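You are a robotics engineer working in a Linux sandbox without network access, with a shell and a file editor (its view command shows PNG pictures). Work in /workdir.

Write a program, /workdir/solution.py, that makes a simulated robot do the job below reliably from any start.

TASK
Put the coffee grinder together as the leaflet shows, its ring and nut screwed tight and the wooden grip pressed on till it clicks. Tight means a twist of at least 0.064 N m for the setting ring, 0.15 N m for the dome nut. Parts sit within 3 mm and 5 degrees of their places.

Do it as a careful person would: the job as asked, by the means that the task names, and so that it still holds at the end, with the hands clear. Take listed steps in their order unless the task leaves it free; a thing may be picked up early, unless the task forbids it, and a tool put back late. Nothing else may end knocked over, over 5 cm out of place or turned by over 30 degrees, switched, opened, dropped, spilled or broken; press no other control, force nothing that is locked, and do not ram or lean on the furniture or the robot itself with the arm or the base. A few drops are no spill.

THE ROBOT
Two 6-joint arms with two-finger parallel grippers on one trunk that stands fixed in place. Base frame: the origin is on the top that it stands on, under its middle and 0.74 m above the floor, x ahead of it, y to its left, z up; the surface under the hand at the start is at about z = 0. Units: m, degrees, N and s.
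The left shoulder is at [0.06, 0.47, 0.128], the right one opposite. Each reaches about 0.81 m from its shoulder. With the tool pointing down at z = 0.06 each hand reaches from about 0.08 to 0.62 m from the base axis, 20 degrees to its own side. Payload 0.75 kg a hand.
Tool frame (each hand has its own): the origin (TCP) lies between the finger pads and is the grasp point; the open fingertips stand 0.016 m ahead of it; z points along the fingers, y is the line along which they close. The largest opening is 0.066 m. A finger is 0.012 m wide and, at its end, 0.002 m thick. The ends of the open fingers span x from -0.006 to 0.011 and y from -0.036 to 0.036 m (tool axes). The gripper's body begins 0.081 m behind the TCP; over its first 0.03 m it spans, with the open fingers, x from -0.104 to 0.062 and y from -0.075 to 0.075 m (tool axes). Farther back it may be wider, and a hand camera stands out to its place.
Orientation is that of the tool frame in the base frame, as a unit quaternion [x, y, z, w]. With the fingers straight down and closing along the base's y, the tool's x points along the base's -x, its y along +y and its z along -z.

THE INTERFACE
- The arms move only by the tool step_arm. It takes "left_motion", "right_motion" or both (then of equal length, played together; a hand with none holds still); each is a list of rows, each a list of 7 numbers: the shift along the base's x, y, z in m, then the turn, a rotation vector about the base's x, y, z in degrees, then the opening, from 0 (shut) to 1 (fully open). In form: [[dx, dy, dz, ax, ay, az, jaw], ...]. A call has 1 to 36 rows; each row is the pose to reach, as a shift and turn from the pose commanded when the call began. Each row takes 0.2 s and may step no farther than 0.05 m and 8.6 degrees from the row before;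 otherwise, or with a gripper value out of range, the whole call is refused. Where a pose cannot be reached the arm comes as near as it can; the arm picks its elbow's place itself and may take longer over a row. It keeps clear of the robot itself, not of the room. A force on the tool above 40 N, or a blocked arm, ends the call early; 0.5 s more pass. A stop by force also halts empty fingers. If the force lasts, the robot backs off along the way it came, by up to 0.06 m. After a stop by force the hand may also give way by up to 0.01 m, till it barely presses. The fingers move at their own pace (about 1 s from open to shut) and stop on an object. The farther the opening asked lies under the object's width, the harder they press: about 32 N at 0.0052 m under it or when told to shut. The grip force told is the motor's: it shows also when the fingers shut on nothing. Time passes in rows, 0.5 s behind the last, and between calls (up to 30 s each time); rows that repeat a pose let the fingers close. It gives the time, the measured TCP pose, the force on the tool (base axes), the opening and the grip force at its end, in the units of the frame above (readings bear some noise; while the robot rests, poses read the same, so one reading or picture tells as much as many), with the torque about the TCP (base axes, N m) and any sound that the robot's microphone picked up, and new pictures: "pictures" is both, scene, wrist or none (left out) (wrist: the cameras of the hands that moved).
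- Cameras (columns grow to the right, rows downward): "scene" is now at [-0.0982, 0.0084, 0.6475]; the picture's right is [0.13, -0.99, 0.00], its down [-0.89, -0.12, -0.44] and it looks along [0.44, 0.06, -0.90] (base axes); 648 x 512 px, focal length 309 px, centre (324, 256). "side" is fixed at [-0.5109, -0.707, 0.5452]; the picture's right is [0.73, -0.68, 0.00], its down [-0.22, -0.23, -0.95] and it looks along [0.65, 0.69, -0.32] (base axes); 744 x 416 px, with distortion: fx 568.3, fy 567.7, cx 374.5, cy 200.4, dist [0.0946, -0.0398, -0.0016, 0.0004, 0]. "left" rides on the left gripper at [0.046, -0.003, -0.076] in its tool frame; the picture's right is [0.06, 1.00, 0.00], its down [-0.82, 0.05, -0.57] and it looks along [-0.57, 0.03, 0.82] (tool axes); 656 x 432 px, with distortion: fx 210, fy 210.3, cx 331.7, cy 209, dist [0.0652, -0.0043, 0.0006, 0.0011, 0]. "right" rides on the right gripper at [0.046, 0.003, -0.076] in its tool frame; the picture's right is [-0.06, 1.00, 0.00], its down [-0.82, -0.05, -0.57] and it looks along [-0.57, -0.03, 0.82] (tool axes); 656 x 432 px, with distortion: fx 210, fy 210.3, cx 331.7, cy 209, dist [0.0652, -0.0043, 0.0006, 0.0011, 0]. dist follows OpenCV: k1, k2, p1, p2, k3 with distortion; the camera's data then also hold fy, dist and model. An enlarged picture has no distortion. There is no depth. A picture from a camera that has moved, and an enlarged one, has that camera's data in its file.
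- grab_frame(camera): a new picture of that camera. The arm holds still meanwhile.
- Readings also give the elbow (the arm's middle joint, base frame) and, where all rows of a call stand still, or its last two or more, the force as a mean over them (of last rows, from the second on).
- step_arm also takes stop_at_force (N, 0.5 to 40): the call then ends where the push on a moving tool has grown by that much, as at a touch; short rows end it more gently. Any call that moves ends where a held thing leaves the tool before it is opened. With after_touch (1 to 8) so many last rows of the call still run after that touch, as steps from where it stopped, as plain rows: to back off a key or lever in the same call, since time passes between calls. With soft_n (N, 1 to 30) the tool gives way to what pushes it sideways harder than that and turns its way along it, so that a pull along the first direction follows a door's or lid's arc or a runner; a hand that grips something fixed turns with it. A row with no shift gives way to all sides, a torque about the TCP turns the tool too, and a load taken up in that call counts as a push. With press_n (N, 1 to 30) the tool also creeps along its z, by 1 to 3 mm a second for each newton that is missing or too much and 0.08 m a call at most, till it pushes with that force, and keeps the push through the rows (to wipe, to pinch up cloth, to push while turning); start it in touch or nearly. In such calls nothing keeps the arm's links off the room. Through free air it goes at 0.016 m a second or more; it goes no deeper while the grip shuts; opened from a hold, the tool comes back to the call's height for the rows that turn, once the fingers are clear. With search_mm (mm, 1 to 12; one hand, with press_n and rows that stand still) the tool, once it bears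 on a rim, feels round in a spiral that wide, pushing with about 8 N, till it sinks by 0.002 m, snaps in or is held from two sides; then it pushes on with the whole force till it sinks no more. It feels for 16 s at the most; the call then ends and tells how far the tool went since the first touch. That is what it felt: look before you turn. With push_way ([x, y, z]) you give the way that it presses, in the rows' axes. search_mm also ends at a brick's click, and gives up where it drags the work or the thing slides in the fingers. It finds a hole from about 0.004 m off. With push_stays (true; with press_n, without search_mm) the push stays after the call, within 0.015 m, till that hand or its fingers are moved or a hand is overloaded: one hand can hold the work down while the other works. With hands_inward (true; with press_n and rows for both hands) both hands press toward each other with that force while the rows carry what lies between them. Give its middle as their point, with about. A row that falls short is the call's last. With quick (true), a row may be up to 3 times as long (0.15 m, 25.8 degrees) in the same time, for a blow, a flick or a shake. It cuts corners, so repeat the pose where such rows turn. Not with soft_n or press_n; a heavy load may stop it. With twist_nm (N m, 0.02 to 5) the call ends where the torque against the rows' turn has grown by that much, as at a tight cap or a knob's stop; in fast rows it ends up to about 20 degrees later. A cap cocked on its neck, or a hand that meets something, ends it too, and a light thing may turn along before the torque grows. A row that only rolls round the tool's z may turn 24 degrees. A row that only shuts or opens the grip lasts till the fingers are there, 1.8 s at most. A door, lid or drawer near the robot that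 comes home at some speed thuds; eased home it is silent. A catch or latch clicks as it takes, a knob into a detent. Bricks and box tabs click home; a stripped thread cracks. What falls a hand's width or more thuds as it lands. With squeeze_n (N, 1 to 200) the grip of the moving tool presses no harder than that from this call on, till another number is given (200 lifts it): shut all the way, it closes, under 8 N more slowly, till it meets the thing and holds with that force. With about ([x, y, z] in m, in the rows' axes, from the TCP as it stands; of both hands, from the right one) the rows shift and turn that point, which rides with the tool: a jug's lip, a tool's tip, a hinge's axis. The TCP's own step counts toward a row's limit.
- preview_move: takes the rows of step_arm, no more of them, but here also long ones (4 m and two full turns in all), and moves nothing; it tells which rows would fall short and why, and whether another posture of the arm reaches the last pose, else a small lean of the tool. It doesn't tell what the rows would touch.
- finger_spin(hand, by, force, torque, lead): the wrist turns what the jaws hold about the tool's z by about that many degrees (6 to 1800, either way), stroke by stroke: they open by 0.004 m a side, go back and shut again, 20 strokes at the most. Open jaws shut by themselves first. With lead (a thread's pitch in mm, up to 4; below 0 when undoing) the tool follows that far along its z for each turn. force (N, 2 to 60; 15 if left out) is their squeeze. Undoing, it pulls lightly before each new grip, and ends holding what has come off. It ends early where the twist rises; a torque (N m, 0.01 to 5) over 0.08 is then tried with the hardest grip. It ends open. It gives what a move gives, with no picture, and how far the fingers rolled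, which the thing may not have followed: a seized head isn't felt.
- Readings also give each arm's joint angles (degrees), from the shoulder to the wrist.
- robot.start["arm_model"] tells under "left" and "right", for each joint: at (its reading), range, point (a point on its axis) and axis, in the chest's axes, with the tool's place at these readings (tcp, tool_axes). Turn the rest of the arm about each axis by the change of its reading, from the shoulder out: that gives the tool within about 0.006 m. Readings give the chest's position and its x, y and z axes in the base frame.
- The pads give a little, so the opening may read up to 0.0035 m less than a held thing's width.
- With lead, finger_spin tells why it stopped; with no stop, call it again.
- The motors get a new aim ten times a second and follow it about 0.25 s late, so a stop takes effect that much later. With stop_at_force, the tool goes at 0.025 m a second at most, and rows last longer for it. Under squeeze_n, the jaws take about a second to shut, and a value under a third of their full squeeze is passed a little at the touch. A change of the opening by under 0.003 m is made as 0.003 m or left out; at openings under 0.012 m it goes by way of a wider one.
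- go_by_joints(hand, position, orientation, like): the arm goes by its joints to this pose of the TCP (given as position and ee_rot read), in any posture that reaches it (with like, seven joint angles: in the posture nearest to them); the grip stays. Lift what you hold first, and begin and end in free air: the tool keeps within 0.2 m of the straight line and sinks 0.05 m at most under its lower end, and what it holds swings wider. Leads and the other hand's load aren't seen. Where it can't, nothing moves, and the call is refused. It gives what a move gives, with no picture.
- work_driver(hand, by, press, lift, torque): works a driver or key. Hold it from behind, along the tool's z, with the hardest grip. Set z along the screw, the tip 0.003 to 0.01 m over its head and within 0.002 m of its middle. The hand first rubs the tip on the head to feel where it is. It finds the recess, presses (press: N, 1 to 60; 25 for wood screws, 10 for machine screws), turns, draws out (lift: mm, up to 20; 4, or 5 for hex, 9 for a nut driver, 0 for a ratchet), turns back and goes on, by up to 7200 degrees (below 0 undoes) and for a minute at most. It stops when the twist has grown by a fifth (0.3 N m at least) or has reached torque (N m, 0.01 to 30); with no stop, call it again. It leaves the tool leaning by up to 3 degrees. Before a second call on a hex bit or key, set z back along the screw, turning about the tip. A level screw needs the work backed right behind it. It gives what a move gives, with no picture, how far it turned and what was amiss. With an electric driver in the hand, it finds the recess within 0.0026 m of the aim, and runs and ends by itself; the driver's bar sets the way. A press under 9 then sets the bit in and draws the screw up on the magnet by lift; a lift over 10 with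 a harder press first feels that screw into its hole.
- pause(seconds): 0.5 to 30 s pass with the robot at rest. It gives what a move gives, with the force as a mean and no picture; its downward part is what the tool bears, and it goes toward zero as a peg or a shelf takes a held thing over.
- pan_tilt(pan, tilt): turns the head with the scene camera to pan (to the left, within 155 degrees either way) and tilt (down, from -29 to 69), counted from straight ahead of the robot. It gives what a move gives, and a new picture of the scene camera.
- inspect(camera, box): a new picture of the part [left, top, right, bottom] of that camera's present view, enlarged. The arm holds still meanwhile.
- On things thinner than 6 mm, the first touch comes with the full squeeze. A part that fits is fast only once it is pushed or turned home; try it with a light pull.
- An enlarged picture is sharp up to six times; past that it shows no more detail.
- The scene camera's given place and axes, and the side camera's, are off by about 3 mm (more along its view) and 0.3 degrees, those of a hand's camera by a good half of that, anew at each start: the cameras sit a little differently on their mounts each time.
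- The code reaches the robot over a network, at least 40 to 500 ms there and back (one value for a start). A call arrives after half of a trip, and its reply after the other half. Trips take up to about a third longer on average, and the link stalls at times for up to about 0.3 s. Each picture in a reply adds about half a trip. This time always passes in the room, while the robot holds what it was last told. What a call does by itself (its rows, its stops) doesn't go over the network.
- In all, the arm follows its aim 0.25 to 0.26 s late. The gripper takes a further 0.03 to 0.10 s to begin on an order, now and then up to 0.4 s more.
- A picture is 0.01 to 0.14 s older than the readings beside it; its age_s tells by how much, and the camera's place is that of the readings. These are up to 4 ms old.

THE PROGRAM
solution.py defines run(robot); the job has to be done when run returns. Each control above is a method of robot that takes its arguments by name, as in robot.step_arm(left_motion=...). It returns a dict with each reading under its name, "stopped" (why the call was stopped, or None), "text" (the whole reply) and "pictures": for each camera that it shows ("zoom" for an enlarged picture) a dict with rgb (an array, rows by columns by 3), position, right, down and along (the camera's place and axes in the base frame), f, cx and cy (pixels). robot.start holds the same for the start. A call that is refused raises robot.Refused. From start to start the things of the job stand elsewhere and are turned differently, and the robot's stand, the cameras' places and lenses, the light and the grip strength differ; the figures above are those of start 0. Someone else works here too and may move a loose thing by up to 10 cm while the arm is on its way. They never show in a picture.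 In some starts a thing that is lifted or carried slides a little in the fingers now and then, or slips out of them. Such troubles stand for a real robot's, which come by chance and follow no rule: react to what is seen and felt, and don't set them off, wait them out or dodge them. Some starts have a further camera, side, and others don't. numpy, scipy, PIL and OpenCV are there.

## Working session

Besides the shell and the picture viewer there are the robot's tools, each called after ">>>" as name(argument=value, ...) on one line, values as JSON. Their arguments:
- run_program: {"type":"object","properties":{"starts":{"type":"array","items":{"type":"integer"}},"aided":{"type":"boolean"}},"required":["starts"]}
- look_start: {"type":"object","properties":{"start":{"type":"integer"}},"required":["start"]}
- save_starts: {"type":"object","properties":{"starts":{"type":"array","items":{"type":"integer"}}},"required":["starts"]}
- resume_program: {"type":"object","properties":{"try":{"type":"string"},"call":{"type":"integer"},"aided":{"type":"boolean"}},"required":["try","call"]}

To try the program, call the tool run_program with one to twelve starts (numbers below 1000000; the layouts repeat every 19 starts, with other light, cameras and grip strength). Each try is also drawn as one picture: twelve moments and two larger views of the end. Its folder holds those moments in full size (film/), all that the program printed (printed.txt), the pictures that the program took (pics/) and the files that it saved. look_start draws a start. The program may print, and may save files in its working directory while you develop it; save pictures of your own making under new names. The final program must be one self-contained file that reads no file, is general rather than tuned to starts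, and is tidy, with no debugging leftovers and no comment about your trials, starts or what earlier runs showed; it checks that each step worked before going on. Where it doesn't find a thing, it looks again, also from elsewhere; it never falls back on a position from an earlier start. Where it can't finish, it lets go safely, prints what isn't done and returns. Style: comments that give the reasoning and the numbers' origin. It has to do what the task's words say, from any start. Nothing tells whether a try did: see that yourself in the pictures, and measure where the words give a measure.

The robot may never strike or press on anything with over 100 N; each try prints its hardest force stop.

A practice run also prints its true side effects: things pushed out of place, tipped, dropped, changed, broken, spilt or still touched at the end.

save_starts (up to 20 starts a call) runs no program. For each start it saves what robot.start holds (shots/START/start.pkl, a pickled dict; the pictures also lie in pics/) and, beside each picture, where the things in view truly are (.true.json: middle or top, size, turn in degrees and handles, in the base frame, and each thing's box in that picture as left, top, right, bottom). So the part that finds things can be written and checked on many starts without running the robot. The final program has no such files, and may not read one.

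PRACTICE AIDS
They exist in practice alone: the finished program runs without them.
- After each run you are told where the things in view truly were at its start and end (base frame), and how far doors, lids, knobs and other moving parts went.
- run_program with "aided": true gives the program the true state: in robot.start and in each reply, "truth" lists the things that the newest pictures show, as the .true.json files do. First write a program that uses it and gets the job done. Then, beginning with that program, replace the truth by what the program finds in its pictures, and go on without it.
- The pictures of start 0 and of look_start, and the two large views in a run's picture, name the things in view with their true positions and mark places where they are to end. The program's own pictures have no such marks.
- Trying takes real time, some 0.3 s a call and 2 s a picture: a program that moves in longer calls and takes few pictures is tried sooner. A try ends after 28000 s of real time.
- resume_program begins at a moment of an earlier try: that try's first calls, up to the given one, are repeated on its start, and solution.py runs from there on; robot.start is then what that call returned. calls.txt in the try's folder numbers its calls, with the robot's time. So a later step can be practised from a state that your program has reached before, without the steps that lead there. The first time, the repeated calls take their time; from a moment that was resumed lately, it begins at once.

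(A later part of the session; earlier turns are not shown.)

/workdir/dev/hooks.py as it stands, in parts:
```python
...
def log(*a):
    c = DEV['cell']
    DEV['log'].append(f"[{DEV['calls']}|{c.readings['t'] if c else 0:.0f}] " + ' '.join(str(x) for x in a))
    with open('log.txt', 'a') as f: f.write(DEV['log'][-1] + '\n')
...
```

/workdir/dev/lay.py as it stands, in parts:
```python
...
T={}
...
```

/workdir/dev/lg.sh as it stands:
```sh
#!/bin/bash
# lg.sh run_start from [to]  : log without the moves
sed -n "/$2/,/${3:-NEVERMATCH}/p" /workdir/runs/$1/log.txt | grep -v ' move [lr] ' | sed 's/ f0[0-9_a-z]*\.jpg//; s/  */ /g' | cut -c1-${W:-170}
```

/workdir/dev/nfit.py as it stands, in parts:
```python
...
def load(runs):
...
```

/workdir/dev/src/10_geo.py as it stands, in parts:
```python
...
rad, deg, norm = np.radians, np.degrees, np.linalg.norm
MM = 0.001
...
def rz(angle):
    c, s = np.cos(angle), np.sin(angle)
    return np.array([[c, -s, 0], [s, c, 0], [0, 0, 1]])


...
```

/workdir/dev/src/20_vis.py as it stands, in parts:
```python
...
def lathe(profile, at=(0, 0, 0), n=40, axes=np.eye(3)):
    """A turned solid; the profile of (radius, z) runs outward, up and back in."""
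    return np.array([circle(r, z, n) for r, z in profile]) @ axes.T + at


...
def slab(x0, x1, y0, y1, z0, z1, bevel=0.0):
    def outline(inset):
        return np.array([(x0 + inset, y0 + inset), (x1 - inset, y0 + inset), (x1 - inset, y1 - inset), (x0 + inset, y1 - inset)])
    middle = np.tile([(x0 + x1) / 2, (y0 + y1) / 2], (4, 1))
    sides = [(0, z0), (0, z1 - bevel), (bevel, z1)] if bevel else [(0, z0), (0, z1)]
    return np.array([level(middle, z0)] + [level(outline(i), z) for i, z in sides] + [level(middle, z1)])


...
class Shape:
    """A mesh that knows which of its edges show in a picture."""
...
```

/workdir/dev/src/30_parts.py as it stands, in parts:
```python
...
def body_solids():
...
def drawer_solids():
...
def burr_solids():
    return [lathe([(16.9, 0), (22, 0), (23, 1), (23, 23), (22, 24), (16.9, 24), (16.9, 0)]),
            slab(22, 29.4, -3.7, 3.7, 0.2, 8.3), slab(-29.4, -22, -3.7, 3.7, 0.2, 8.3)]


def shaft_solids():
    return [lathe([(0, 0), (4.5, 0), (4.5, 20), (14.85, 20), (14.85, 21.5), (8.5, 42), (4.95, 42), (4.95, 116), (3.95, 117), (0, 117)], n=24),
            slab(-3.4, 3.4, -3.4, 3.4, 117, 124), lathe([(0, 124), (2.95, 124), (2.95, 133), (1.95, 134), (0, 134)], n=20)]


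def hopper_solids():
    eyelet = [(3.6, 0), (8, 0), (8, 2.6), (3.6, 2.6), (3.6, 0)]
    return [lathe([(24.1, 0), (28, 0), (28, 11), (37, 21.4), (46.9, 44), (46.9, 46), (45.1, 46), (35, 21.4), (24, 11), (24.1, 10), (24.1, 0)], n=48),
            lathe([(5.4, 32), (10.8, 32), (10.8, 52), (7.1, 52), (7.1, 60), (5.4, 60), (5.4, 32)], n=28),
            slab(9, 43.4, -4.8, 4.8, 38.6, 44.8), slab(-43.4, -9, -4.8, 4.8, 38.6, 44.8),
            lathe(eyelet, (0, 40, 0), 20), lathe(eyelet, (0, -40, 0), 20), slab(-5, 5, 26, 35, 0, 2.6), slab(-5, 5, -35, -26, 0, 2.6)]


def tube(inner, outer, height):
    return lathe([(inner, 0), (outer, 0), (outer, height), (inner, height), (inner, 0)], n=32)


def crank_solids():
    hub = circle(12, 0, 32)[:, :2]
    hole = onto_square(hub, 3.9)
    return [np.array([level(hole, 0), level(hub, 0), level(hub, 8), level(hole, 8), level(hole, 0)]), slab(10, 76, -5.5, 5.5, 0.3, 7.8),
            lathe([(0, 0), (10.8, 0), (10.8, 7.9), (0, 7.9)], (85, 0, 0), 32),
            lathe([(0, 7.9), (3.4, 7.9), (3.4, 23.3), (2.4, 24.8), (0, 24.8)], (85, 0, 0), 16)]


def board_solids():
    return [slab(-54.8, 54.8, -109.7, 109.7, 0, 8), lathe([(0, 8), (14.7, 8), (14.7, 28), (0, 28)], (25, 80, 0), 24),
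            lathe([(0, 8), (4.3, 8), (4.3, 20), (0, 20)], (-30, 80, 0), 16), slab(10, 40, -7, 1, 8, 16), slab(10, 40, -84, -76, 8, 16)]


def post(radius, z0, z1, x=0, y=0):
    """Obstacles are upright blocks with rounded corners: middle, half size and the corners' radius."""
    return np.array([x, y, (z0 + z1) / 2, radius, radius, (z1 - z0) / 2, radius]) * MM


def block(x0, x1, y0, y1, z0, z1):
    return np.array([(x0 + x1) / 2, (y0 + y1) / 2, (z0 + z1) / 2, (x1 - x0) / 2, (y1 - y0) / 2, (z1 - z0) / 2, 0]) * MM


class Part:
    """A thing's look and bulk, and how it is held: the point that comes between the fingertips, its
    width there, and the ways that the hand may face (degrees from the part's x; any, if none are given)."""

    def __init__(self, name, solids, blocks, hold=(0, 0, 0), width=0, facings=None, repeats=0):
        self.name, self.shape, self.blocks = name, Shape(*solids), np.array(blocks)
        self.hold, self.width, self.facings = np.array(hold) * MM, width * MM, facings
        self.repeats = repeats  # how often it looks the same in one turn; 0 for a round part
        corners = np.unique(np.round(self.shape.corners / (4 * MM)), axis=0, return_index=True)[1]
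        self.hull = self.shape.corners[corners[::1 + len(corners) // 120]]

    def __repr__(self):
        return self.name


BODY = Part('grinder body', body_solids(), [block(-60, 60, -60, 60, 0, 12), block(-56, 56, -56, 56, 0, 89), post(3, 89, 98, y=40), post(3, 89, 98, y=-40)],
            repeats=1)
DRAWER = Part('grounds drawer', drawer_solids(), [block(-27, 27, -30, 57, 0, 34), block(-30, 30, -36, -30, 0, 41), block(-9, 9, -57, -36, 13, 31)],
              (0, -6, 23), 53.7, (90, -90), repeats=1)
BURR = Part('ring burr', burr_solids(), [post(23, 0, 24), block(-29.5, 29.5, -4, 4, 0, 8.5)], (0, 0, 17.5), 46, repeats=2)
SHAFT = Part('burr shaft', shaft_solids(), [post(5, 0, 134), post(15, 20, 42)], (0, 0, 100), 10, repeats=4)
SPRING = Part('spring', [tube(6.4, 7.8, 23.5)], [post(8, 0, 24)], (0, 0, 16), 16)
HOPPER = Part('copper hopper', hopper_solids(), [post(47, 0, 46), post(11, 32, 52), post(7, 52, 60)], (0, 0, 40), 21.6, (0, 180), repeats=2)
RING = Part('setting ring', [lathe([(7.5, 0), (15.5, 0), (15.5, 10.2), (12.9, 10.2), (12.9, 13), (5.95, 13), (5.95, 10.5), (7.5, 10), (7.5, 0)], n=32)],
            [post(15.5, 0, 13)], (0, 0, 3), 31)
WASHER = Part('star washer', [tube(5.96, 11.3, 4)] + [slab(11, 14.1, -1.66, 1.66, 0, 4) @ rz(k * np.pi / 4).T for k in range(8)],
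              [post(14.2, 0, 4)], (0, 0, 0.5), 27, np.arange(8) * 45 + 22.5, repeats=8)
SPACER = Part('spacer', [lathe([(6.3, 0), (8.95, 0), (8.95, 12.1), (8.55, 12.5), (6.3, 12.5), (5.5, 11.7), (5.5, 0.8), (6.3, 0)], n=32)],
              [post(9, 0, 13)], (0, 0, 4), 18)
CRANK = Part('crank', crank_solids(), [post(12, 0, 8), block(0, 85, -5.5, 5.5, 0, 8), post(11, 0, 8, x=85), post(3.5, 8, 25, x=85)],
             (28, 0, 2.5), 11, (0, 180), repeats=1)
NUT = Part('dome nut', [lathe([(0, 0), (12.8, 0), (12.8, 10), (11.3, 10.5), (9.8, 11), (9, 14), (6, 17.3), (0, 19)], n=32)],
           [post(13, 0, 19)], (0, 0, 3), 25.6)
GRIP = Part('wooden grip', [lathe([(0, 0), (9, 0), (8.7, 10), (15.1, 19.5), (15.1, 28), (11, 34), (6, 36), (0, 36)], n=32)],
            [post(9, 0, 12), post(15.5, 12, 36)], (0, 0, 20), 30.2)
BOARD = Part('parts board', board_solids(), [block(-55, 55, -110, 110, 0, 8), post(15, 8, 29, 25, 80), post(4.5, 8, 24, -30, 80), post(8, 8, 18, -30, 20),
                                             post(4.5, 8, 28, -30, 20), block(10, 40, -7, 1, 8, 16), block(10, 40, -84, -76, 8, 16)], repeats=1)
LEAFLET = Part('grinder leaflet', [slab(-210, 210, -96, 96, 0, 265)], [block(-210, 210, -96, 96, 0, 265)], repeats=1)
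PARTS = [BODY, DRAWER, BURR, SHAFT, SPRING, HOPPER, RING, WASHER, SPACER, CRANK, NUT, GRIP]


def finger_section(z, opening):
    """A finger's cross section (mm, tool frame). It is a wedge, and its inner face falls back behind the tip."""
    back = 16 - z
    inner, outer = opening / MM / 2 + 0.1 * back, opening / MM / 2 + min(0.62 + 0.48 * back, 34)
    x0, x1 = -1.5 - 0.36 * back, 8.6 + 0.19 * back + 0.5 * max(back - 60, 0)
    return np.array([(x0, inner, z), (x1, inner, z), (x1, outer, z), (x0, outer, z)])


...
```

```bash
cd /workdir/dev; cp -r src src_old_1; W=220 ./lg.sh 019_start35 'q6' | tail -42; echo; W=220 ./lg.sh 023_start35 'rolled' | tail -20; python3 - <<'E'
from lay import T
names={}
for k,d in T.items():
    for n,t in d.items():
        if n not in ['grinder body','grounds drawer','ring burr','burr shaft','spring','copper hopper','setting ring','star washer','spacer','crank','dome nut','wooden grip','parts board','grinder leaflet']:
            names.setdefault(n,[]).append((k,t.get('centre'),t.get('size'),t.get('yaw')))
for n,v in names.items(): print(n,v[0][2],[(a[0],a[1][:2],a[3]) for a in v[:7]])
E
```

```text
[307|493] more9 q6 98.3 lag 0.63 T 0.1 8.7 ring 10.0 [0.139, 0.152] hop -55.0 body 126.0 shaft [0.054, 0.188]
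[309|494] more9 q6 103.3 lag 0.62 T 0.17 9.1 ring 6.0 [0.139, 0.153] hop -55.0 body 126.0 shaft [0.054, 0.188]
[311|496] more9 q6 108.2 lag 0.73 T 0.16 9.8 ring 4.0 [0.139, 0.154] hop -55.0 body 126.0 shaft [0.054, 0.188]
[313|497] more9 q6 113.3 lag 0.63 T 0.12 10.6 ring 4.0 [0.139, 0.154] hop -55.0 body 126.0 shaft [0.054, 0.188]
[315|499] more9 q6 118.5 lag 0.36 T 0.05 9.1 ring 5.0 [0.139, 0.154] hop -55.0 body 126.0 shaft [0.054, 0.189]
[317|501] more9 q6 123.8 lag 0.07 T 0.05 8.9 ring 5.0 [0.139, 0.155] hop -54.0 body 126.0 shaft [0.054, 0.189]
[320|504] more20 q6 125.6 lag 0.83 T 0.21 17.9 ring 5.0 [0.139, 0.155] hop -54.0 body 126.0 shaft [0.054, 0.189]
[322|505] more20 q6 127.9 lag 1.03 T 0.17 18.4 ring 5.0 [0.139, 0.155] hop -55.0 body 126.0 shaft [0.054, 0.189]
[324|507] more20 q6 130.5 lag 0.86 T 0.2 17.8 ring 4.0 [0.14, 0.156] hop -55.0 body 126.0 shaft [0.054, 0.189]
[326|509] more20 q6 132.9 lag 1.04 T 0.24 19.9 ring 4.0 [0.14, 0.156] hop -56.0 body 125.0 shaft [0.054, 0.189]
[327|511] >> step_arm stopped in row 4 (left hand): the held thing left the tool; the commanded pose is now the measured one stopped in row 4 (left hand): the held thing left the tool; the commanded pose is now the measu
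[328|511] more20 q6 136.8 lag -0.0 T -0.01 16.3 ring 20.0 [0.141, 0.158] hop -55.0 body 124.0 shaft [0.055, 0.191]
[330|513] more20 q6 139.1 lag 0.22 T 0.01 25.8 ring 37.0 [0.141, 0.158] hop -55.0 body 124.0 shaft [0.055, 0.192]
[333|515] more32 q6 141.6 lag 0.26 T 0.08 25.7 ring 64.0 [0.14, 0.157] hop -55.0 body 124.0 shaft [0.054, 0.189]
[335|517] more32 q6 143.9 lag 0.4 T 0.09 25.7 ring 63.0 [0.14, 0.157] hop -56.0 body 124.0 shaft [0.054, 0.189]
[337|518] more32 q6 146.3 lag 0.58 T 0.11 26.3 ring 63.0 [0.14, 0.157] hop -56.0 body 124.0 shaft [0.054, 0.189]
[339|520] more32 q6 148.9 lag 0.46 T 0.08 26.0 ring 63.0 [0.14, 0.156] hop -56.0 body 124.0 shaft [0.054, 0.19]
[341|521] more32 q6 151.8 lag 0.06 T 0.06 26.1 ring 62.0 [0.14, 0.157] hop -56.0 body 124.0 shaft [0.054, 0.19]
[343|523] more32 q6 154.0 lag 0.3 T 0.04 25.4 ring 62.0 [0.14, 0.157] hop -56.0 body 124.0 shaft [0.054, 0.19]

[598|932] >> step_arm None stops so far: 1
[599|933] >> step_arm None stops so far: 1
[600|934] >> step_arm None stops so far: 1
[601|943] >> step_arm None stops so far: 1
[602|944] >> step_arm None stops so far: 1
[602|944] rolled q6 0.3 lag -0.11 T [-0.24, 0.15, 0.0] F [1.2, 0.5, 8.2] w 0.0234 18.5 tool [201.8 -14.82 185.07]
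[603|944] nut [0.203, -0.01, 0.192] [0.182, 0.203] -35.0 4 crank 17.0 12 [0.153, 0.201] shaft 4 [0.054, 0.191]
[604|949] >> step_arm None stops so far: 1
[605|950] >> step_arm None stops so far: 1
[605|950] rolled q6 139.3 lag 0.62 T [0.23, -0.02, 0.01] F [-1.0, -1.4, -0.3] w 0.0234 18.2 tool [199.1 -16.4 184.66]
[606|950] nut [0.201, -0.02, 0.191] [0.182, 0.201] -176.0 1 crank -24.0 12 [0.151, 0.199] shaft 1 [0.054, 0.189]
[607|951] >> step_arm None stops so far: 1
[608|956] >> step_arm None stops so far: 1
[609|961] >> step_arm None stops so far: 1
[610|962] >> step_arm None stops so far: 1
[611|964] >> step_arm None stops so far: 1
[612|965] >> step_arm None stops so far: 1
[613|967] >> step_arm None stops so far: 1
[614|967] nut [0.196, -0.017, 0.191] [0.181, 0.201] -79.0 2 crank 35.0 11 [0.154, 0.199] shaft 2 [0.054, 0.189]
[615|967] checkpoint nuttight
blue pane [0.06, 0.004, 0.076] [(0, [0.25, -0.407], -90.0), (2, [0.37, -0.543], -90.0), (4, [0.25, -0.407], -90.0), (6, [0.25, -0.507], -90.0), (7, [0.25, -0.407], -90.0), (8, [0.25, -0.407], -90.0), (9, [0.25, -0.407], -90.0)]
leaf pane [0.06, 0.004, 0.076] [(0, [0.335, -0.407], -90.0), (1, [0.335, -0.407], -90.0), (2, [0.285, -0.457], -90.0), (3, [0.285, -0.457], -90.0), (4, [0.335, -0.407], -90.0), (5, [0.285, -0.407], -90.0), (6, [0.335, -0.507], -90.0)]
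amber pane [0.06, 0.004, 0.076] [(1, [0.42, -0.407], -90.0), (2, [0.37, -0.457], -90.0), (3, [0.37, -0.457], -90.0), (4, [0.42, -0.407], -90.0), (5, [0.37, -0.407], -90.0), (8, [0.42, -0.407], -90.0), (9, [0.42, -0.407], -90.0)]
window leaflet [0.42, 0.193, 0.265] [(2, [0.559, -0.49], -90.0)]
tulip pane [0.06, 0.004, 0.076] [(10, [0.25, -0.393], -90.0), (13, [0.2, -0.343], -90.0)]
```

```bash
cd /workdir/dev; python3 - <<'E'
import re
p='src/30_parts.py'; s=open(p).read()
a=s.index('class Part:'); b=s.index('def finger_section')
s=s[:a]+'''class Part:
    """A thing's look and bulk, and how it is held: the point that comes between the fingertips, its
    width there, and the ways that the hand may face (degrees from the part's x; any, if none are given).
    Its seat is the height of its foot over the body's when it has been put on."""

    def __init__(self, name, solids, blocks, hold=(0, 0, 0), width=0, facings=None, repeats=0, seat=0):
        self.name, self.shape, self.blocks = name, Shape(*solids), np.array(blocks)
        self.hold, self.width, self.seat = np.array(hold) * MM, width * MM, seat * MM
        self.facings = rad(np.arange(0, 360, 15) if facings is None else facings)
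        self.repeats = repeats  # how often it looks the same in one turn; 0 for a round part
        self.yaws = np.linspace(0, 2 * np.pi, repeats or 24, endpoint=False)
        corners = np.unique(np.round(self.shape.corners / (4 * MM)), axis=0, return_index=True)[1]
        self.hull = self.shape.corners[corners[::1 + len(corners) // 120]]
        self.height = self.shape.size[2]

    def __repr__(self):
        return self.name


BODY = Part('grinder body', body_solids(), [block(-60, 60, -60, 60, 0, 12), block(-56, 56, -56, 56, 0, 89), post(3, 89, 98, y=40), post(3, 89, 98, y=-40)],
            (0, 40, 80), 32, (0, 180), repeats=1)
DRAWER = Part('grounds drawer', drawer_solids(), [block(-27, 27, -30, 57, 0, 34), block(-30, 30, -36, -30, 0, 41), block(-9, 9, -57, -36, 13, 31)],
              (0, -2, 24), 53.7, (90, -90), repeats=1, seat=12)
BURR = Part('ring burr', burr_solids(), [post(23, 0, 24), block(-29.5, 29.5, -4, 4, 0, 8.5)], (0, 0, 17.5), 46, repeats=2, seat=75)
SHAFT = Part('burr shaft', shaft_solids(), [post(5, 0, 134), post(15, 20, 42)], (0, 0, 100), 10, repeats=4, seat=54)
SPRING = Part('spring', [tube(6.4, 7.8, 23.5)], [post(8, 0, 24)], (0, 0, 12), 16, seat=98)
HOPPER = Part('copper hopper', hopper_solids(), [post(47, 0, 46), post(11, 32, 52), post(7, 52, 60)], (0, 0, 40), 21.6, (0, 180), repeats=2, seat=88.8)
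RING = Part('setting ring', [lathe([(7.5, 0), (15.5, 0), (15.5, 10.2), (12.9, 10.2), (12.9, 13), (5.95, 13), (5.95, 10.5), (7.5, 10), (7.5, 0)], n=32)],
            [post(15.5, 0, 10), post(13, 10, 13)], (0, 0, 3.5), 31, seat=143.5)
WASHER = Part('star washer', [tube(5.96, 11.3, 4)] + [slab(11, 14.1, -1.66, 1.66, 0, 4) @ rz(k * np.pi / 4).T for k in range(8)],
              [post(14.2, 0, 4)], (0, 0, 0.5), 27, np.arange(8) * 45 + 22.5, repeats=8, seat=152.2)
SPACER = Part('spacer', [lathe([(6.3, 0), (8.95, 0), (8.95, 12.5), (8.55, 12.9), (6.3, 12.9), (5.5, 12.1), (5.5, 0.8), (6.3, 0)], n=32)],
              [post(9, 0, 13)], (0, 0, 4.5), 18, seat=156.2)
CRANK = Part('crank', crank_solids(), [post(12, 0, 8), block(0, 85, -5.5, 5.5, 0, 8), post(11, 0, 8, x=85), post(3.5, 8, 25, x=85)],
             (40, 0, 3), 11, (0, 180), repeats=1, seat=169.3)
NUT = Part('dome nut', [lathe([(0, 0), (12.75, 0), (12.75, 11.5), (10.9, 11.5), (9.6, 15.9), (5, 18), (0, 19)], n=32)],
           [post(13, 0, 19)], (0, 0, 4), 25.5, seat=183.7)
GRIP = Part('wooden grip', [lathe([(0, 0), (8.95, 0), (8.2, 10.8), (12.8, 15.8), (14.9, 18.9), (15.15, 27.1), (14.4, 28.8), (8, 35), (0, 36)], n=32)],
            [post(9, 0, 12), post(15.5, 12, 36)], (0, 0, 20), 30.2, seat=177.3)
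BOARD = Part('parts board', board_solids(), [block(-55, 55, -110, 110, 0, 8), post(15, 8, 29, 25, 80), post(4.5, 8, 24, -30, 80), post(8, 8, 18, -30, 20),
                                             post(4.5, 8, 28, -30, 20), block(10, 40, -7, 1, 8, 16), block(10, 40, -84, -76, 8, 16)], repeats=1)
LEAFLET = Part('grinder leaflet', [slab(-210, 210, -96, 96, 0, 265)], [block(-210, 210, -96, 96, 0, 265)], repeats=1)
PARTS = [BODY, DRAWER, BURR, SHAFT, SPRING, HOPPER, RING, WASHER, SPACER, CRANK, NUT, GRIP]


'''+s[b:]
s=s.replace("(4.95, 116), (3.95, 117), (0, 117)], n=24),\n            slab(-3.4, 3.4, -3.4, 3.4, 117, 124)","(4.95, 114.3), (3.95, 115.3), (0, 115.3)], n=24),\n            slab(-3.4, 3.4, -3.4, 3.4, 115.3, 124)")
open(p,'w').write(s)
E
cat sfit.py | head -70; cat t1.py nfit.py; ls ../runs/016_start35 | head -20; W=200 ./lg.sh 016_start35 '===== burr shaft' '===== spring'
```

```text
from parts0 import *; from data import *
import sys,json,os,time
np.set_printoptions(precision=2,suppress=True,linewidth=200)
RUNS=['006_start%d'%k for k in (1,3,6,11,18,7)]
ALL=[s for r in RUNS for s in shots(r)]
def views(name,cams=('scene','left','right')):
    return [s for s in ALL if s['kind']=='zoom' and s['tag']==name and s['cam'] in cams and s['truth'][name]['tilt']==0]
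def init(s,name,sh):
    pic=Picture(s['pic']); W=true_pose(s['truth'][name],sh); C=inv(pic.pose); T=C@W
    if s['cam']=='scene':
        cov=spread(4,[0.3,0.3,0.6],C); c=search(pic,sh,[T],0.012)
    else:
        cov=spread(12,3,C); c=search(pic,sh,[shifted(T,unit(T[:3,3])*d) for d in (-0.02,-0.01,0,0.01,0.02)],0.03,count=4)
    if not c: return None
    r=[refine([pic],sh,f,T,cov,slack=0.003) for _,f in c]
    f,sc,_=max(r,key=lambda a:a[1])
    return dict(pic=pic,T0=T,cov=cov,T=f,sc=sc,s=s)
def bundle(name,V,d,free=None,sig=1.0,sched=(2.0,1.2,0.8,0.5,0.4,0.3)):
    f,_=P0[name]; keys=[k for k in d if free is None or k in free]; d0=dict(d)
    corners=lambda dd:np.concatenate([x.reshape(-1,3) for x in f(NS(dd))])*MM
    for slack in sched:
      for it in range(2):
        sh=build(name,d); c0=corners(d)
        D=np.array([(corners({**d,k:d[k]+0.01})-c0)/0.01 for k in keys])
        n=len(keys); H=np.zeros((n+6*len(V),)*2); g=np.zeros(n+6*len(V))
        H[:n,:n]=np.eye(n)/sig**2; g[:n]=[(d0[k]-d[k])/sig**2 for k in keys]
        for j,v in enumerate(V):
            T=v['T']; o=Outline(v['pic'],sh,T,step=2,most=1500)
            ix=np.r_[:n,n+6*j:n+6*j+6]; Pi=np.linalg.inv(v['cov'])
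            H[np.ix_(ix[n:],ix[n:])]+=Pi; g[ix[n:]]+=Pi@gap(T,v['T0'])
            if len(o.points)<10: continue
            radius=max(2.5,slack*MM*v['pic'].f[0]/T[2,3])
            seen,dist,w,gain=o.match(T,radius,0.8 if radius<5 else 1.5)
            e=sh.edges[o.picked[0][o.keep]]; sr=o.picked[1][o.keep][None,:,None]
            dp=(D[:,e[:,0]]*(1-sr)+D[:,e[:,1]]*sr)@T[:3,:3].T
            J=np.hstack([np.sum(dp*gain,axis=2).T,gain,np.cross(seen-T[:3,3],gain)])
            v['sc']=(w*(abs(dist)<1.5)).mean()
            w=w/(1+(dist/(0.3*radius))**2)/(0.25*radius)**2*min(1,200/len(w))
            H[np.ix_(ix,ix)]+=J.T@(w[:,None]*J); g[ix]+=J.T@(w*dist)
        st=np.linalg.solve(H,g)
        for i,k in enumerate(keys): d[k]+=st[i]
        for j,v in enumerate(V): v['T']=nudged(v['T'],st[n+6*j:n+6*j+6])
    sd=np.sqrt(np.diag(np.linalg.inv(H)))[:n]
    print(name,','.join(f'{k}={d[k]:.2f}'+('?' if s>0.25 else '') for k,s in zip(keys,sd)))
    print('   scores',np.array([v['sc'] for v in V]),'depth',np.array([(norm(v['T'][:3,3])-norm(v['T0'][:3,3]))*1000 for v in V]).round(0))
    return d
def crop(v,sh,size=480,flip=True):
    pic,T=v['pic'],v['T']; px=pic.pixels(apply(T,sh.corners)); lo,hi=np.maximum(px.min(0),0),np.minimum(px.max(0),pic.size); c=(lo+hi)/2; r=(hi-lo).max()/2*1.08
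    k=size/(2*r); M=np.array([[k,0,size/2-k*c[0]],[0,k,size/2-k*c[1]]])
    im=cv2.warpAffine(pic.rgb,M,(size,size),flags=cv2.INTER_CUBIC)
    o=Outline(pic,sh,T,step=4/k,most=3000)
    if len(o.points):
        for u,w in np.round(o.project(T)[1]*k+M[:,2]).astype(int):
            if 0<=u<size and 0<=w<size: im[w,u]=(0,255,255) if im[w,u].sum()<380 else (0,0,255)
    return im[::-1,::-1] if flip and v['s']['cam']!='scene' else im
if __name__=='__main__':
    ims=[]
    for name in sys.argv[1:]:
        name=[n for n in P0 if name in n][0]
        d=dict(P0[name][1]); sh=build(name,d)
        V=[v for v in (init(s,name,sh) for s in views(name)) if v]
        d=bundle(name,V,d); sh=build(name,d)
        V=[v for v in (init(s,name,sh) for s in views(name)) if v]
        m=np.median([v['sc'] for v in V]); V=[v for v in V if v['sc']>0.6*m]
        d=bundle(name,V,d,sched=(1.0,0.6,0.4,0.3)); sh=build(name,d)
        a=[v for v in V if v['s']['cam']=='scene']; b=sorted([v for v in V if v['s']['cam']!='scene'],key=lambda v:-v['sc'])
        ims+=[crop(v,sh) for v in (a[:1]+b[:1]+a[1:])[:2]]
    sheet(ims,'../pics/a.png',4,(480,480))
from nfit import *
ims=[]
@model('dome nut',R=12.7,h1=10,r0=11.2,r1=10.6,z1=13,r2=8.2,z2=16,r3=4.5,z3=18.2,h=19)
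def _(p): return [lathe([(0,0),(p.R,0),(p.R,p.h1),(p.r0,p.h1),(p.r1,p.z1),(p.r2,p.z2),(p.r3,p.z3),(0,p.h)],n=32)]
@model('wooden grip',r0=9,r1=8.7,z1=10,r2=12,z2=15,R=14.8,z3=20,R2=15.2,z4=26,r5=13,z5=31.5,r6=8,z6=35,h=36)
def _(p): return [lathe([(0,0),(p.r0,0),(p.r1,p.z1),(p.r2,p.z2),(p.R,p.z3),(p.R2,p.z4),(p.r5,p.z5),(p.r6,p.z6),(0,p.h)],n=32)]
for name in ('dome nut','wooden grip'):
    d=dict(P0[name][1]); sh=build(name,d)
    V=[v for v in (init(s,name,sh) for s in views(name)) if v and v['sc']>0.3]; print(len(V))
    V+=newviews(name,['021'],0.3,held=True)
    for v in V:
        if v['pic'].f[0]/v['T'][2,3]>7000: v['pic']=v['pic'].shrunk(2)
    d=bundle(name,V,d,sig=1,sched=(2,1.5,1,0.7,0.5)); sh=build(name,d)
    V.sort(key=lambda v:abs(unit(inv(v['T'])[:3,3])[2]))
    ims+=[crop(v,sh,400) for v in V[:3]+V[-1:]]
sheet(ims,'../pics/a.png',4,(400,400))
# shape fits from the fits.pkl of runs:  nfit.py name k=v ... [runs=012,013]
from sfit import *
import glob
def load(runs):
    R=[]
    for r in runs:
        for f in sorted(glob.glob(f'/workdir/runs/{r}*/fits.pkl')):
            with open(f,'rb') as h:
                while True:
                    try: e=pickle.load(h)
                    except EOFError: break
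                    e['run']=f.split('/')[-2]; R.append(e)
    return R
def picture(e):
    p=Picture.__new__(Picture); p.rgb=cv2.imdecode(np.frombuffer(e['jpg'],np.uint8),1); p.f,p.centre=e['f'],e['centre']; p.size=np.array(p.rgb.shape[1::-1]); p._slopes,p._shrunk,p._maps={},{},None
    return p
def newviews(name,runs,least=0.45,held=False):
    return [dict(pic=picture(e),T0=e['frame'],T=e['frame'],cov=spread(1.5,0.7),sc=e['score'],s=dict(cam='scene' if '_s_' in e['name'] else 'left'),e=e) for e in load(runs) if e['part']==name and e['score']>least and (held or not e['held'])]
calls.txt
ck_burr.pkl
ck_cal.pkl
ck_hopper.pkl
ck_shaft.pkl
ck_spring.pkl
f0001_1_l_fingers.jpg
f0005_2_r_fingers.jpg
f0010_3_s_body.jpg
f0013_4_l_body.jpg
f0015_5_l_body.jpg
f0018_6_l_body.jpg
f0023_7_r_body.jpg
f0025_8_r_body.jpg
f0028_9_r_body.jpg
f0032_0_l_burr.jpg
f0041_1_l_burr.jpg
f0046_2_l_burr.jpg
f0047_3_l_body.jpg
f0062_4_l_burr.jpg
[64|107] ===== burr shaft
[69|122] fit right burr shaft 0.54 chi 2 sd 1.7 d [-0.3 1. 1.1] [-0.2 0.1 0. ]
[77|134] fit right burr shaft 0.57 chi 2 sd 1.1 d [-0.1 1.2 0.9] [-0.7 -0.7 0.5]
[79|134] burr shaft: believed [511.4 -98.2 43.2] yaw -62.7 lean 0.5 | true(79) [511. -99. 43.] yaw -61.0 tilt 0 top 0.177
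[81|139] fit right burr shaft 0.59 chi 1 sd 0.8 d [ 0.1 -0.5 1.4] [-0.9 0.6 -0.4]
[81|139] burr shaft: believed [200.8 -15. 115.8] yaw 36.4 lean 0.4 | true(81) [201. -15. 114.] yaw 40.0 tilt 1 top 0.249
[82|139] fit right grinder body 0.96 chi 1 sd 0.5 d [ 0.2 -0.2 -0.4] [0. 0. 0.]
[83|139] fit right ring burr 0.27 chi 6 sd 0.7 d [-1. -1. -0.8] [-0.3 -0.4 0.6]
[90|147] burr shaft: believed [199.8 -13. 103. ] yaw 35.7 lean 0.2 | true(90) [200. -13. 102.] yaw 39.0 tilt 1 top 0.236
[90|147] burr shaft off [-0.82 -1.06 47.88] lean 0.2
[91|149] burr shaft off [ 0.58 0.29 41.4 ] lean 0.1
[92|150] burr shaft off [ 1.39 0.54 34.5 ] lean 0.2
[93|152] burr shaft off [ 1.58 0.62 26.49] lean 0.3
[94|153] burr shaft off [ 0.21 -1. 21.11] lean 0.2
[95|155] burr shaft off [ 0.18 0.51 16.12] lean 0.3
[96|156] burr shaft off [ 0.54 -0.44 10.41] lean 0.2
[97|158] burr shaft off [ 1.16 -0.14 5.6 ] lean 0.2
[98|160] burr shaft off [ 1.05 -0.52 0.2 ] lean 0.2
[99|161] burr shaft off [-0.18 3.04 0.07] lean 1.1
[100|163] burr shaft off [-0.23 3.37 -0.18] lean 1.4
[102|163] burr shaft: believed [200.4 -8.6 55. ] yaw 35.6 lean 1.4 | true(102) [200. -11. 54.] yaw 39.0 tilt 1 top 0.188
[105|166] fit right burr shaft 0.55 chi 3 sd 0.6 d [ 0.9 0. -0.2] [-0.4 0.9 -0.2]
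[107|166] burr shaft: believed [200.1 -11. 55.2] yaw 36.3 lean 0.8 | true(107) [201. -12. 54.] yaw 39.0 tilt 0 top 0.188
[107|166] checkpoint shaft
[107|166] ===== spring
```

```bash
cd /workdir/dev; W=200 ./lg.sh 016_start35 'fit' '===== burr shaft' | head -60; echo; W=200 ./lg.sh 016_start4 '===== drawer' | head -50; grep -l 'truth' ../runs/006_start1/* ; python3 - <<'E'
import pickle
L=pickle.load(open('/workdir/runs/006_start1/log.pkl','rb'))
for e in L[:40]:
    print(e['tag'], e['args'] if 'motion' not in str(e['args']) else '', list((e['reply'].get('pictures') or {}).keys()))
E
```

```text
[1|0] fit left fingers 0.87 chi 0 sd 0.0 d [-1.3 1.2 3. ] [-0. -0. 0.1]
[5|7] fit right fingers 0.95 chi 0 sd 0.0 d [-1.3 -1.2 -3.7] [ 0. -0. 0.]
[10|15] fit scene grinder body 0.94 chi 2 sd 4.3 d [-0.5 0.2 5.5] [ 0.1 -0. 0.3]
[13|22] fit left grinder body 0.86 chi 3 sd 19.0 d [-9.9 13.3 10.4] [-3.2 1.3 -1.5]
[15|26] fit left grinder body 0.95 chi 1 sd 1.3 d [-0.1 0.4 -0.6] [ 0.1 -0. 0.1]
[18|33] fit left grinder body 0.90 chi 1 sd 0.7 d [ 0.3 -0.2 -0.4] [0.1 0. 0.1]
[23|48] fit right grinder body 0.89 chi 2 sd 19.0 d [-3.3 -4.4 -3. ] [ 0.7 -2.2 2.2]
[25|52] fit right grinder body 0.91 chi 4 sd 1.3 d [-1.1 0.6 -0.7] [0. 0.1 0.1]
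[28|60] fit right grinder body 0.96 chi 2 sd 0.8 d [0.4 0.5 0.6] [-0.1 0. 0. ]
[30|67] left dq [-0.05 0.43 -0.14 0.4 2.83 -2.12] base [9.09 2.08 1.76] cam [ 2.71 1.16 -1.7 ] sd [4.83 1.68 1.05] [0.19 0.18 0.28] trim [ 0.02 -0.07 -0.12 -0.3 -0.02 -0.17 -0.14 -0.12 0.05 -0.1 -0.03
[30|67] right dq [ 0.1 0.3 -0.82 0.51 -0.32 -3.3 ] base [-3. -1.86 -1.33] cam [-3.09 1.07 2.46] sd [4.16 1.51 0.96] [0.18 0.18 0.28] trim [-0.07 -0.16 -0.01 -0.15 -0.05 -0.06 -0.01 -0.05 0.11 0.13 -0.
[30|67] checkpoint cal
[30|67] ===== ring burr
[32|72] fit left ring burr 0.81 chi 1 sd 1.6 d [ 0.6 -0. -0.6] [0. 0.1 0.1]
[40|84] >> step_arm stopped in row 6 (left hand): the held thing left the tool; the commanded pose is now the measured one stopped in row 6 (left hand): the held thing left the tool; the commanded pos
[41|84] fit left ring burr 0.17 chi 1 sd 1.0 d [0.4 0.5 0.2] [ 0.9 -0. -0. ]
[43|84] ring burr: believed [143.8 231.6 33.1] yaw 45.0 lean 0.2 | true(43) [144. 232. 0.] yaw 45.0 tilt 0 top 0.024
[46|90] fit left ring burr 0.17 chi 2 sd 1.3 d [-0.3 -0.6 0.1] [0.4 0.3 4.1]
[46|90] ring burr: believed [200.3 -9.8 99.8] yaw 125.9 lean 1.0 | true(46) [144. 232. 0.] yaw 45.0 tilt 0 top 0.024
[47|90] fit left grinder body 0.93 chi 6 sd 0.4 d [0.3 0.6 0.6] [-0.1 -0.1 -0.1]
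[51|94] ring burr: believed [200.7 -12.2 93.8] yaw 125.6 lean 0.1 | true(51) [144. 232. 0.] yaw 45.0 tilt 0 top 0.024
[51|94] ring burr off [-0.36 -0.26 18.82] lean 0.1
[52|95] ring burr off [ 0.06 -1.58 12.93] lean 0.2
[53|97] ring burr off [ 1.07 -1.45 9.23] lean 0.4
[54|98] ring burr off [ 0.42 -1.79 4.25] lean 0.3
[55|100] ring burr off [ 0.22 -0.56 -0.74] lean 0.3
[56|102] ring burr off [ 0.93 -0.57 -4.66] lean 0.0
[57|103] ring burr off [-0.51 -1.76 -8.51] lean 0.3
[59|103] ring burr: believed [200.5 -13.7 66.4] yaw 125.8 lean 0.3 | true(59) [144. 232. 0.] yaw 45.0 tilt 0 top 0.024
[62|107] fit left ring burr 0.44 chi 1 sd 0.7 d [ 0.2 -0.3 -0.3] [-0.1 0.2 -0.8]
[64|107] ring burr: believed [201. -12.3 71.8] yaw 125.8 lean 0.0 | true(64) [144. 232. 0.] yaw 45.0 tilt 0 top 0.024
[64|107] checkpoint burr
[64|107] ===== burr shaft
[69|122] fit right burr shaft 0.54 chi 2 sd 1.7 d [-0.3 1. 1.1] [-0.2 0.1 0. ]
[77|134] fit right burr shaft 0.57 chi 2 sd 1.1 d [-0.1 1.2 0.9] [-0.7 -0.7 0.5]
[79|134] burr shaft: believed [511.4 -98.2 43.2] yaw -62.7 lean 0.5 | true(79) [511. -99. 43.] yaw -61.0 tilt 0 top 0.177
[81|139] fit right burr shaft 0.59 chi 1 sd 0.8 d [ 0.1 -0.5 1.4] [-0.9 0.6 -0.4]
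[81|139] burr shaft: believed [200.8 -15. 115.8] yaw 36.4 lean 0.4 | true(81) [201. -15. 114.] yaw 40.0 tilt 1 top 0.249
[82|139] fit right grinder body 0.96 chi 1 sd 0.5 d [ 0.2 -0.2 -0.4] [0. 0. 0.]
[83|139] fit right ring burr 0.27 chi 6 sd 0.7 d [-1. -1. -0.8] [-0.3 -0.4 0.6]
[90|147] burr shaft: believed [199.8 -13. 103. ] yaw 35.7 lean 0.2 | true(90) [200. -13. 102.] yaw 39.0 tilt 1 top 0.236
[90|147] burr shaft off [-0.82 -1.06 47.88] lean 0.2
[91|149] burr shaft off [ 0.58 0.29 41.4 ] lean 0.1
[92|150] burr shaft off [ 1.39 0.54 34.5 ] lean 0.2
[93|152] burr shaft off [ 1.58 0.62 26.49] lean 0.3
[94|153] burr shaft off [ 0.21 -1. 21.11] lean 0.2
[95|155] burr shaft off [ 0.18 0.51 16.12] lean 0.3
[96|156] burr shaft off [ 0.54 -0.44 10.41] lean 0.2
[97|158] burr shaft off [ 1.16 -0.14 5.6 ] lean 0.2
[98|160] burr shaft off [ 1.05 -0.52 0.2 ] lean 0.2
[99|161] burr shaft off [-0.18 3.04 0.07] lean 1.1
[100|163] burr shaft off [-0.23 3.37 -0.18] lean 1.4
[102|163] burr shaft: believed [200.4 -8.6 55. ] yaw 35.6 lean 1.4 | true(102) [200. -11. 54.] yaw 39.0 tilt 1 top 0.188
[105|166] fit right burr shaft 0.55 chi 3 sd 0.6 d [ 0.9 0. -0.2] [-0.4 0.9 -0.2]
[107|166] burr shaft: believed [200.1 -11. 55.2] yaw 36.3 lean 0.8 | true(107) [201. -12. 54.] yaw 39.0 tilt 0 top 0.188
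[107|166] checkpoint shaft
[107|166] ===== spring
[109|172] fit right spring 0.52 chi 0 sd 1.0 d [ 0.1 -0.2 -0. ] [-0. 0. 0.]
[116|182] fit right spring 0.47 chi 1 sd 1.0 d [-1. -0.1 -0. ] [ 0.6 -0.9 -0.7]
[118|182] spring: believed [ 350.6 -355.8 34.4] yaw 171.2 lean 1.5 | true(118) [ 351. -356. 35.] yaw 172.0 tilt 1 top 0.059

[20|39] ===== drawer
[20|39] [[-0. 1. -0. 0. ]
 [ 0.94 0. 0.34 -0.01]
 [ 0.34 0. -0.94 0.04]
 [ 0. 0. 0. 1. ]]
[22|43] fit left grounds drawer 0.75 chi 2 sd 1.5 d [ 0. 0.6 -0.6] [ 0.1 -0.2 0.4]
[28|51] fit left grounds drawer 0.78 chi 0 sd 1.1 d [ 0. -0.3 0.1] [ 0.6 -0.7 -0.1]
[30|51] grounds drawer: believed [236.9 355. 29. ] yaw 107.7 lean 0.8 | true(30) [237. 355. 29.] yaw 108.0 tilt 0 top 0.069
[33|59] fit left grounds drawer 0.68 chi 0 sd 0.8 d [-0.1 -0.1 -0.2] [-0.2 -0.3 -0.1]
[34|59] fit left grinder body 0.95 chi 4 sd 0.7 d [-0.1 -0.9 -0.7] [ 0.1 -0. -0.1]
[34|59] grounds drawer: believed [241.8 122. 41.2] yaw -81.9 lean 0.6 | true(34) [243. 122. 40.] yaw -82.0 tilt 2 top 0.083
[36|61] grinder body: believed [366.1 139.8 -0.1] yaw -81.6 lean 0.1 | true(36) [366. 140. 0.] yaw -82.0 tilt 0 top 0.098
[43|71] grounds drawer off [-95.13 -14.96 -0.27] lean 0.6
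[44|73] grounds drawer off [-82.73 -13.78 1.51] lean 0.5
[45|74] grounds drawer off [-73.78 -12.83 2.47] lean 0.4
[46|76] grounds drawer off [-58.39 -10.71 2.92] lean 0.4
[47|78] grounds drawer off [-49.75 -9.53 2.87] lean 0.3
[49|78] grounds drawer: believed [298.1 127.6 14.7] yaw -82.5 lean 0.3 | true(49) [297. 127. 5.] yaw -82.0 tilt 9 top 0.063
[52|82] fit left grounds drawer 0.46 chi 1 sd 1.0 d [-0.5 -0.3 0.2] [-0.6 0.8 -0.3]
[54|82] grounds drawer: believed [298.2 128.1 14.5] yaw -82.0 lean 1.2 | true(54) [290. 130. 0.] yaw -82.0 tilt 0 top 0.04
[54|82] out 0.05040596243606399
[58|94] push 0.03 [ 2. -36.12 -0.62]
[59|95] push 0.015 [ 3.99 -20.97 0.05]
[60|97] push 0.005 [ 3.32 -10.42 -0.89]
[61|98] push 0 [ 3.27 -5.34 0.68]
[62|100] push -0.004 [ 2.99 -1.47 0.92]
[63|102] push -0.008 [2.93 2.36 0.79]
[67|106] fit left grinder body 0.15 chi 1 sd 0.4 d [-0.1 0.2 -0. ] [-0. 0. 0.]
[68|106] fit left grounds drawer 0.24 chi 6 sd 1.5 d [-2.5 0.8 0.1] [0.5 0.9 1.5]
[70|106] grinder body: believed [366.1 139.8 -0.1] yaw -81.6 lean 0.1 | true(70) [446. 152. 0.] yaw -84.0 tilt 0 top 0.098
[70|106] grounds drawer: believed [347.8 137.1 11.9] yaw -81.6 lean 0.1 | true(70) [330. 142. 0.] yaw -84.0 tilt 0 top 0.04
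[70|106] checkpoint drawer
[70|106] ===== ring burr
[73|113] fit left ring burr 0.74 chi 1 sd 0.8 d [ 0.5 0.3 -0.3] [-0. -0. 0.1]
[82|126] fit left ring burr 0.73 chi 0 sd 1.0 d [ 0.2 0.1 -0.2] [-0.1 0.7 -0.6]
[84|126] ring burr: believed [231.7 466.6 34. ] yaw 167.8 lean 0.5 | true(84) [232. 467. 34.] yaw 167.0 tilt 1 top 0.058
[86|130] fit left ring burr 0.81 chi 0 sd 0.8 d [ 0. -0. -0.] [-0. -0.6 0.8]
[86|130] ring burr: believed [365.2 137.8 103. ] yaw 97.5 lean 0.6 | true(86) [366. 138. 103.] yaw 98.0 tilt 1 top 0.127
[87|130] fit left grinder body 0.13 chi 1 sd 0.3 d [ 0.1 -0.1 -0. ] [-0. -0. -0.]
[91|133] ring burr: believed [365.5 139.3 91.5] yaw 98.3 lean 0.2 | true(91) [366. 139. 91.] yaw 99.0 tilt 0 top 0.116
[91|133] ring burr off [-0.5 -0.49 16.61] lean 0.2
[92|135] ring burr off [-0.98 0.55 9.83] lean 0.2
[93|137] ring burr off [-1.27 -0.34 2.03] lean 0.2
[94|138] ring burr off [-0.76 0.6 -3.47] lean 0.0
[95|140] ring burr off [-0.81 -0.2 -5.77] lean 0.3
[97|140] ring burr: believed [365.2 139.6 69.1] yaw 98.7 lean 0.3 | true(97) [365. 140. 69.] yaw 99.0 tilt 0 top 0.093
[100|144] fit left ring burr 0.10 chi 9 sd 0.6 d [ 1.2 -0.9 -0.5] [-0.3 -0.3 -0.1]
[102|144] ring burr: believed [365.6 139.7 71. ] yaw 98.7 lean 0.1 | true(102) [371. 141. 34.] yaw 90.0 tilt 0 top 0.058
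[102|144] checkpoint burr
[102|144] ===== burr shaft
../runs/006_start1/log.pkl
../runs/006_start1/solution.py
  []
  []
  []
base {'pan': 14, 'tilt': 58} ['scene']
grinder body {'camera': 'scene', 'box': [243, 188, 351, 273]} ['zoom']
grounds drawer {'camera': 'scene', 'box': [267, 281, 375, 366]} ['zoom']
ring burr {'camera': 'scene', 'box': [107, 201, 215, 287]} ['zoom']
burr shaft {'camera': 'scene', 'box': [394, 179, 502, 264]} ['zoom']
spring {'camera': 'scene', 'box': [381, 173, 489, 258]} ['zoom']
copper hopper {'camera': 'scene', 'box': [178, 154, 286, 239]} ['zoom']
setting ring {'camera': 'scene', 'box': [311, 267, 419, 352]} ['zoom']
star washer {'camera': 'scene', 'box': [364, 208, 472, 293]} ['zoom']
spacer {'camera': 'scene', 'box': [243, 156, 351, 241]} ['zoom']
crank {'camera': 'scene', 'box': [407, 238, 515, 323]} ['zoom']
dome nut {'camera': 'scene', 'box': [323, 170, 431, 256]} ['zoom']
wooden grip {'camera': 'scene', 'box': [297, 173, 405, 258]} ['zoom']
parts board {'camera': 'scene', 'box': [349, 197, 509, 324]} ['zoom']
  []
grinder body  []
grinder body full {'camera': 'left'} ['left']
grinder body {'camera': 'left', 'box': [246, 96, 426, 215]} ['zoom']
  []
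  []
grinder body  []
grinder body full {'camera': 'left'} ['left']
grinder body {'camera': 'left', 'box': [242, 94, 422, 213]} ['zoom']
  []
  []
copper hopper  []
copper hopper full {'camera': 'left'} ['left']
copper hopper {'camera': 'left', 'box': [245, 97, 425, 216]} ['zoom']
  []
  []
  []
  []
setting ring  []
setting ring full {'camera': 'right'} ['right']
setting ring {'camera': 'right', 'box': [274, 115, 384, 187]} ['zoom']
  []
  []grep: ../runs/006_start1/film: Is a directory
grep: ../runs/006_start1/pics: Is a directory
```

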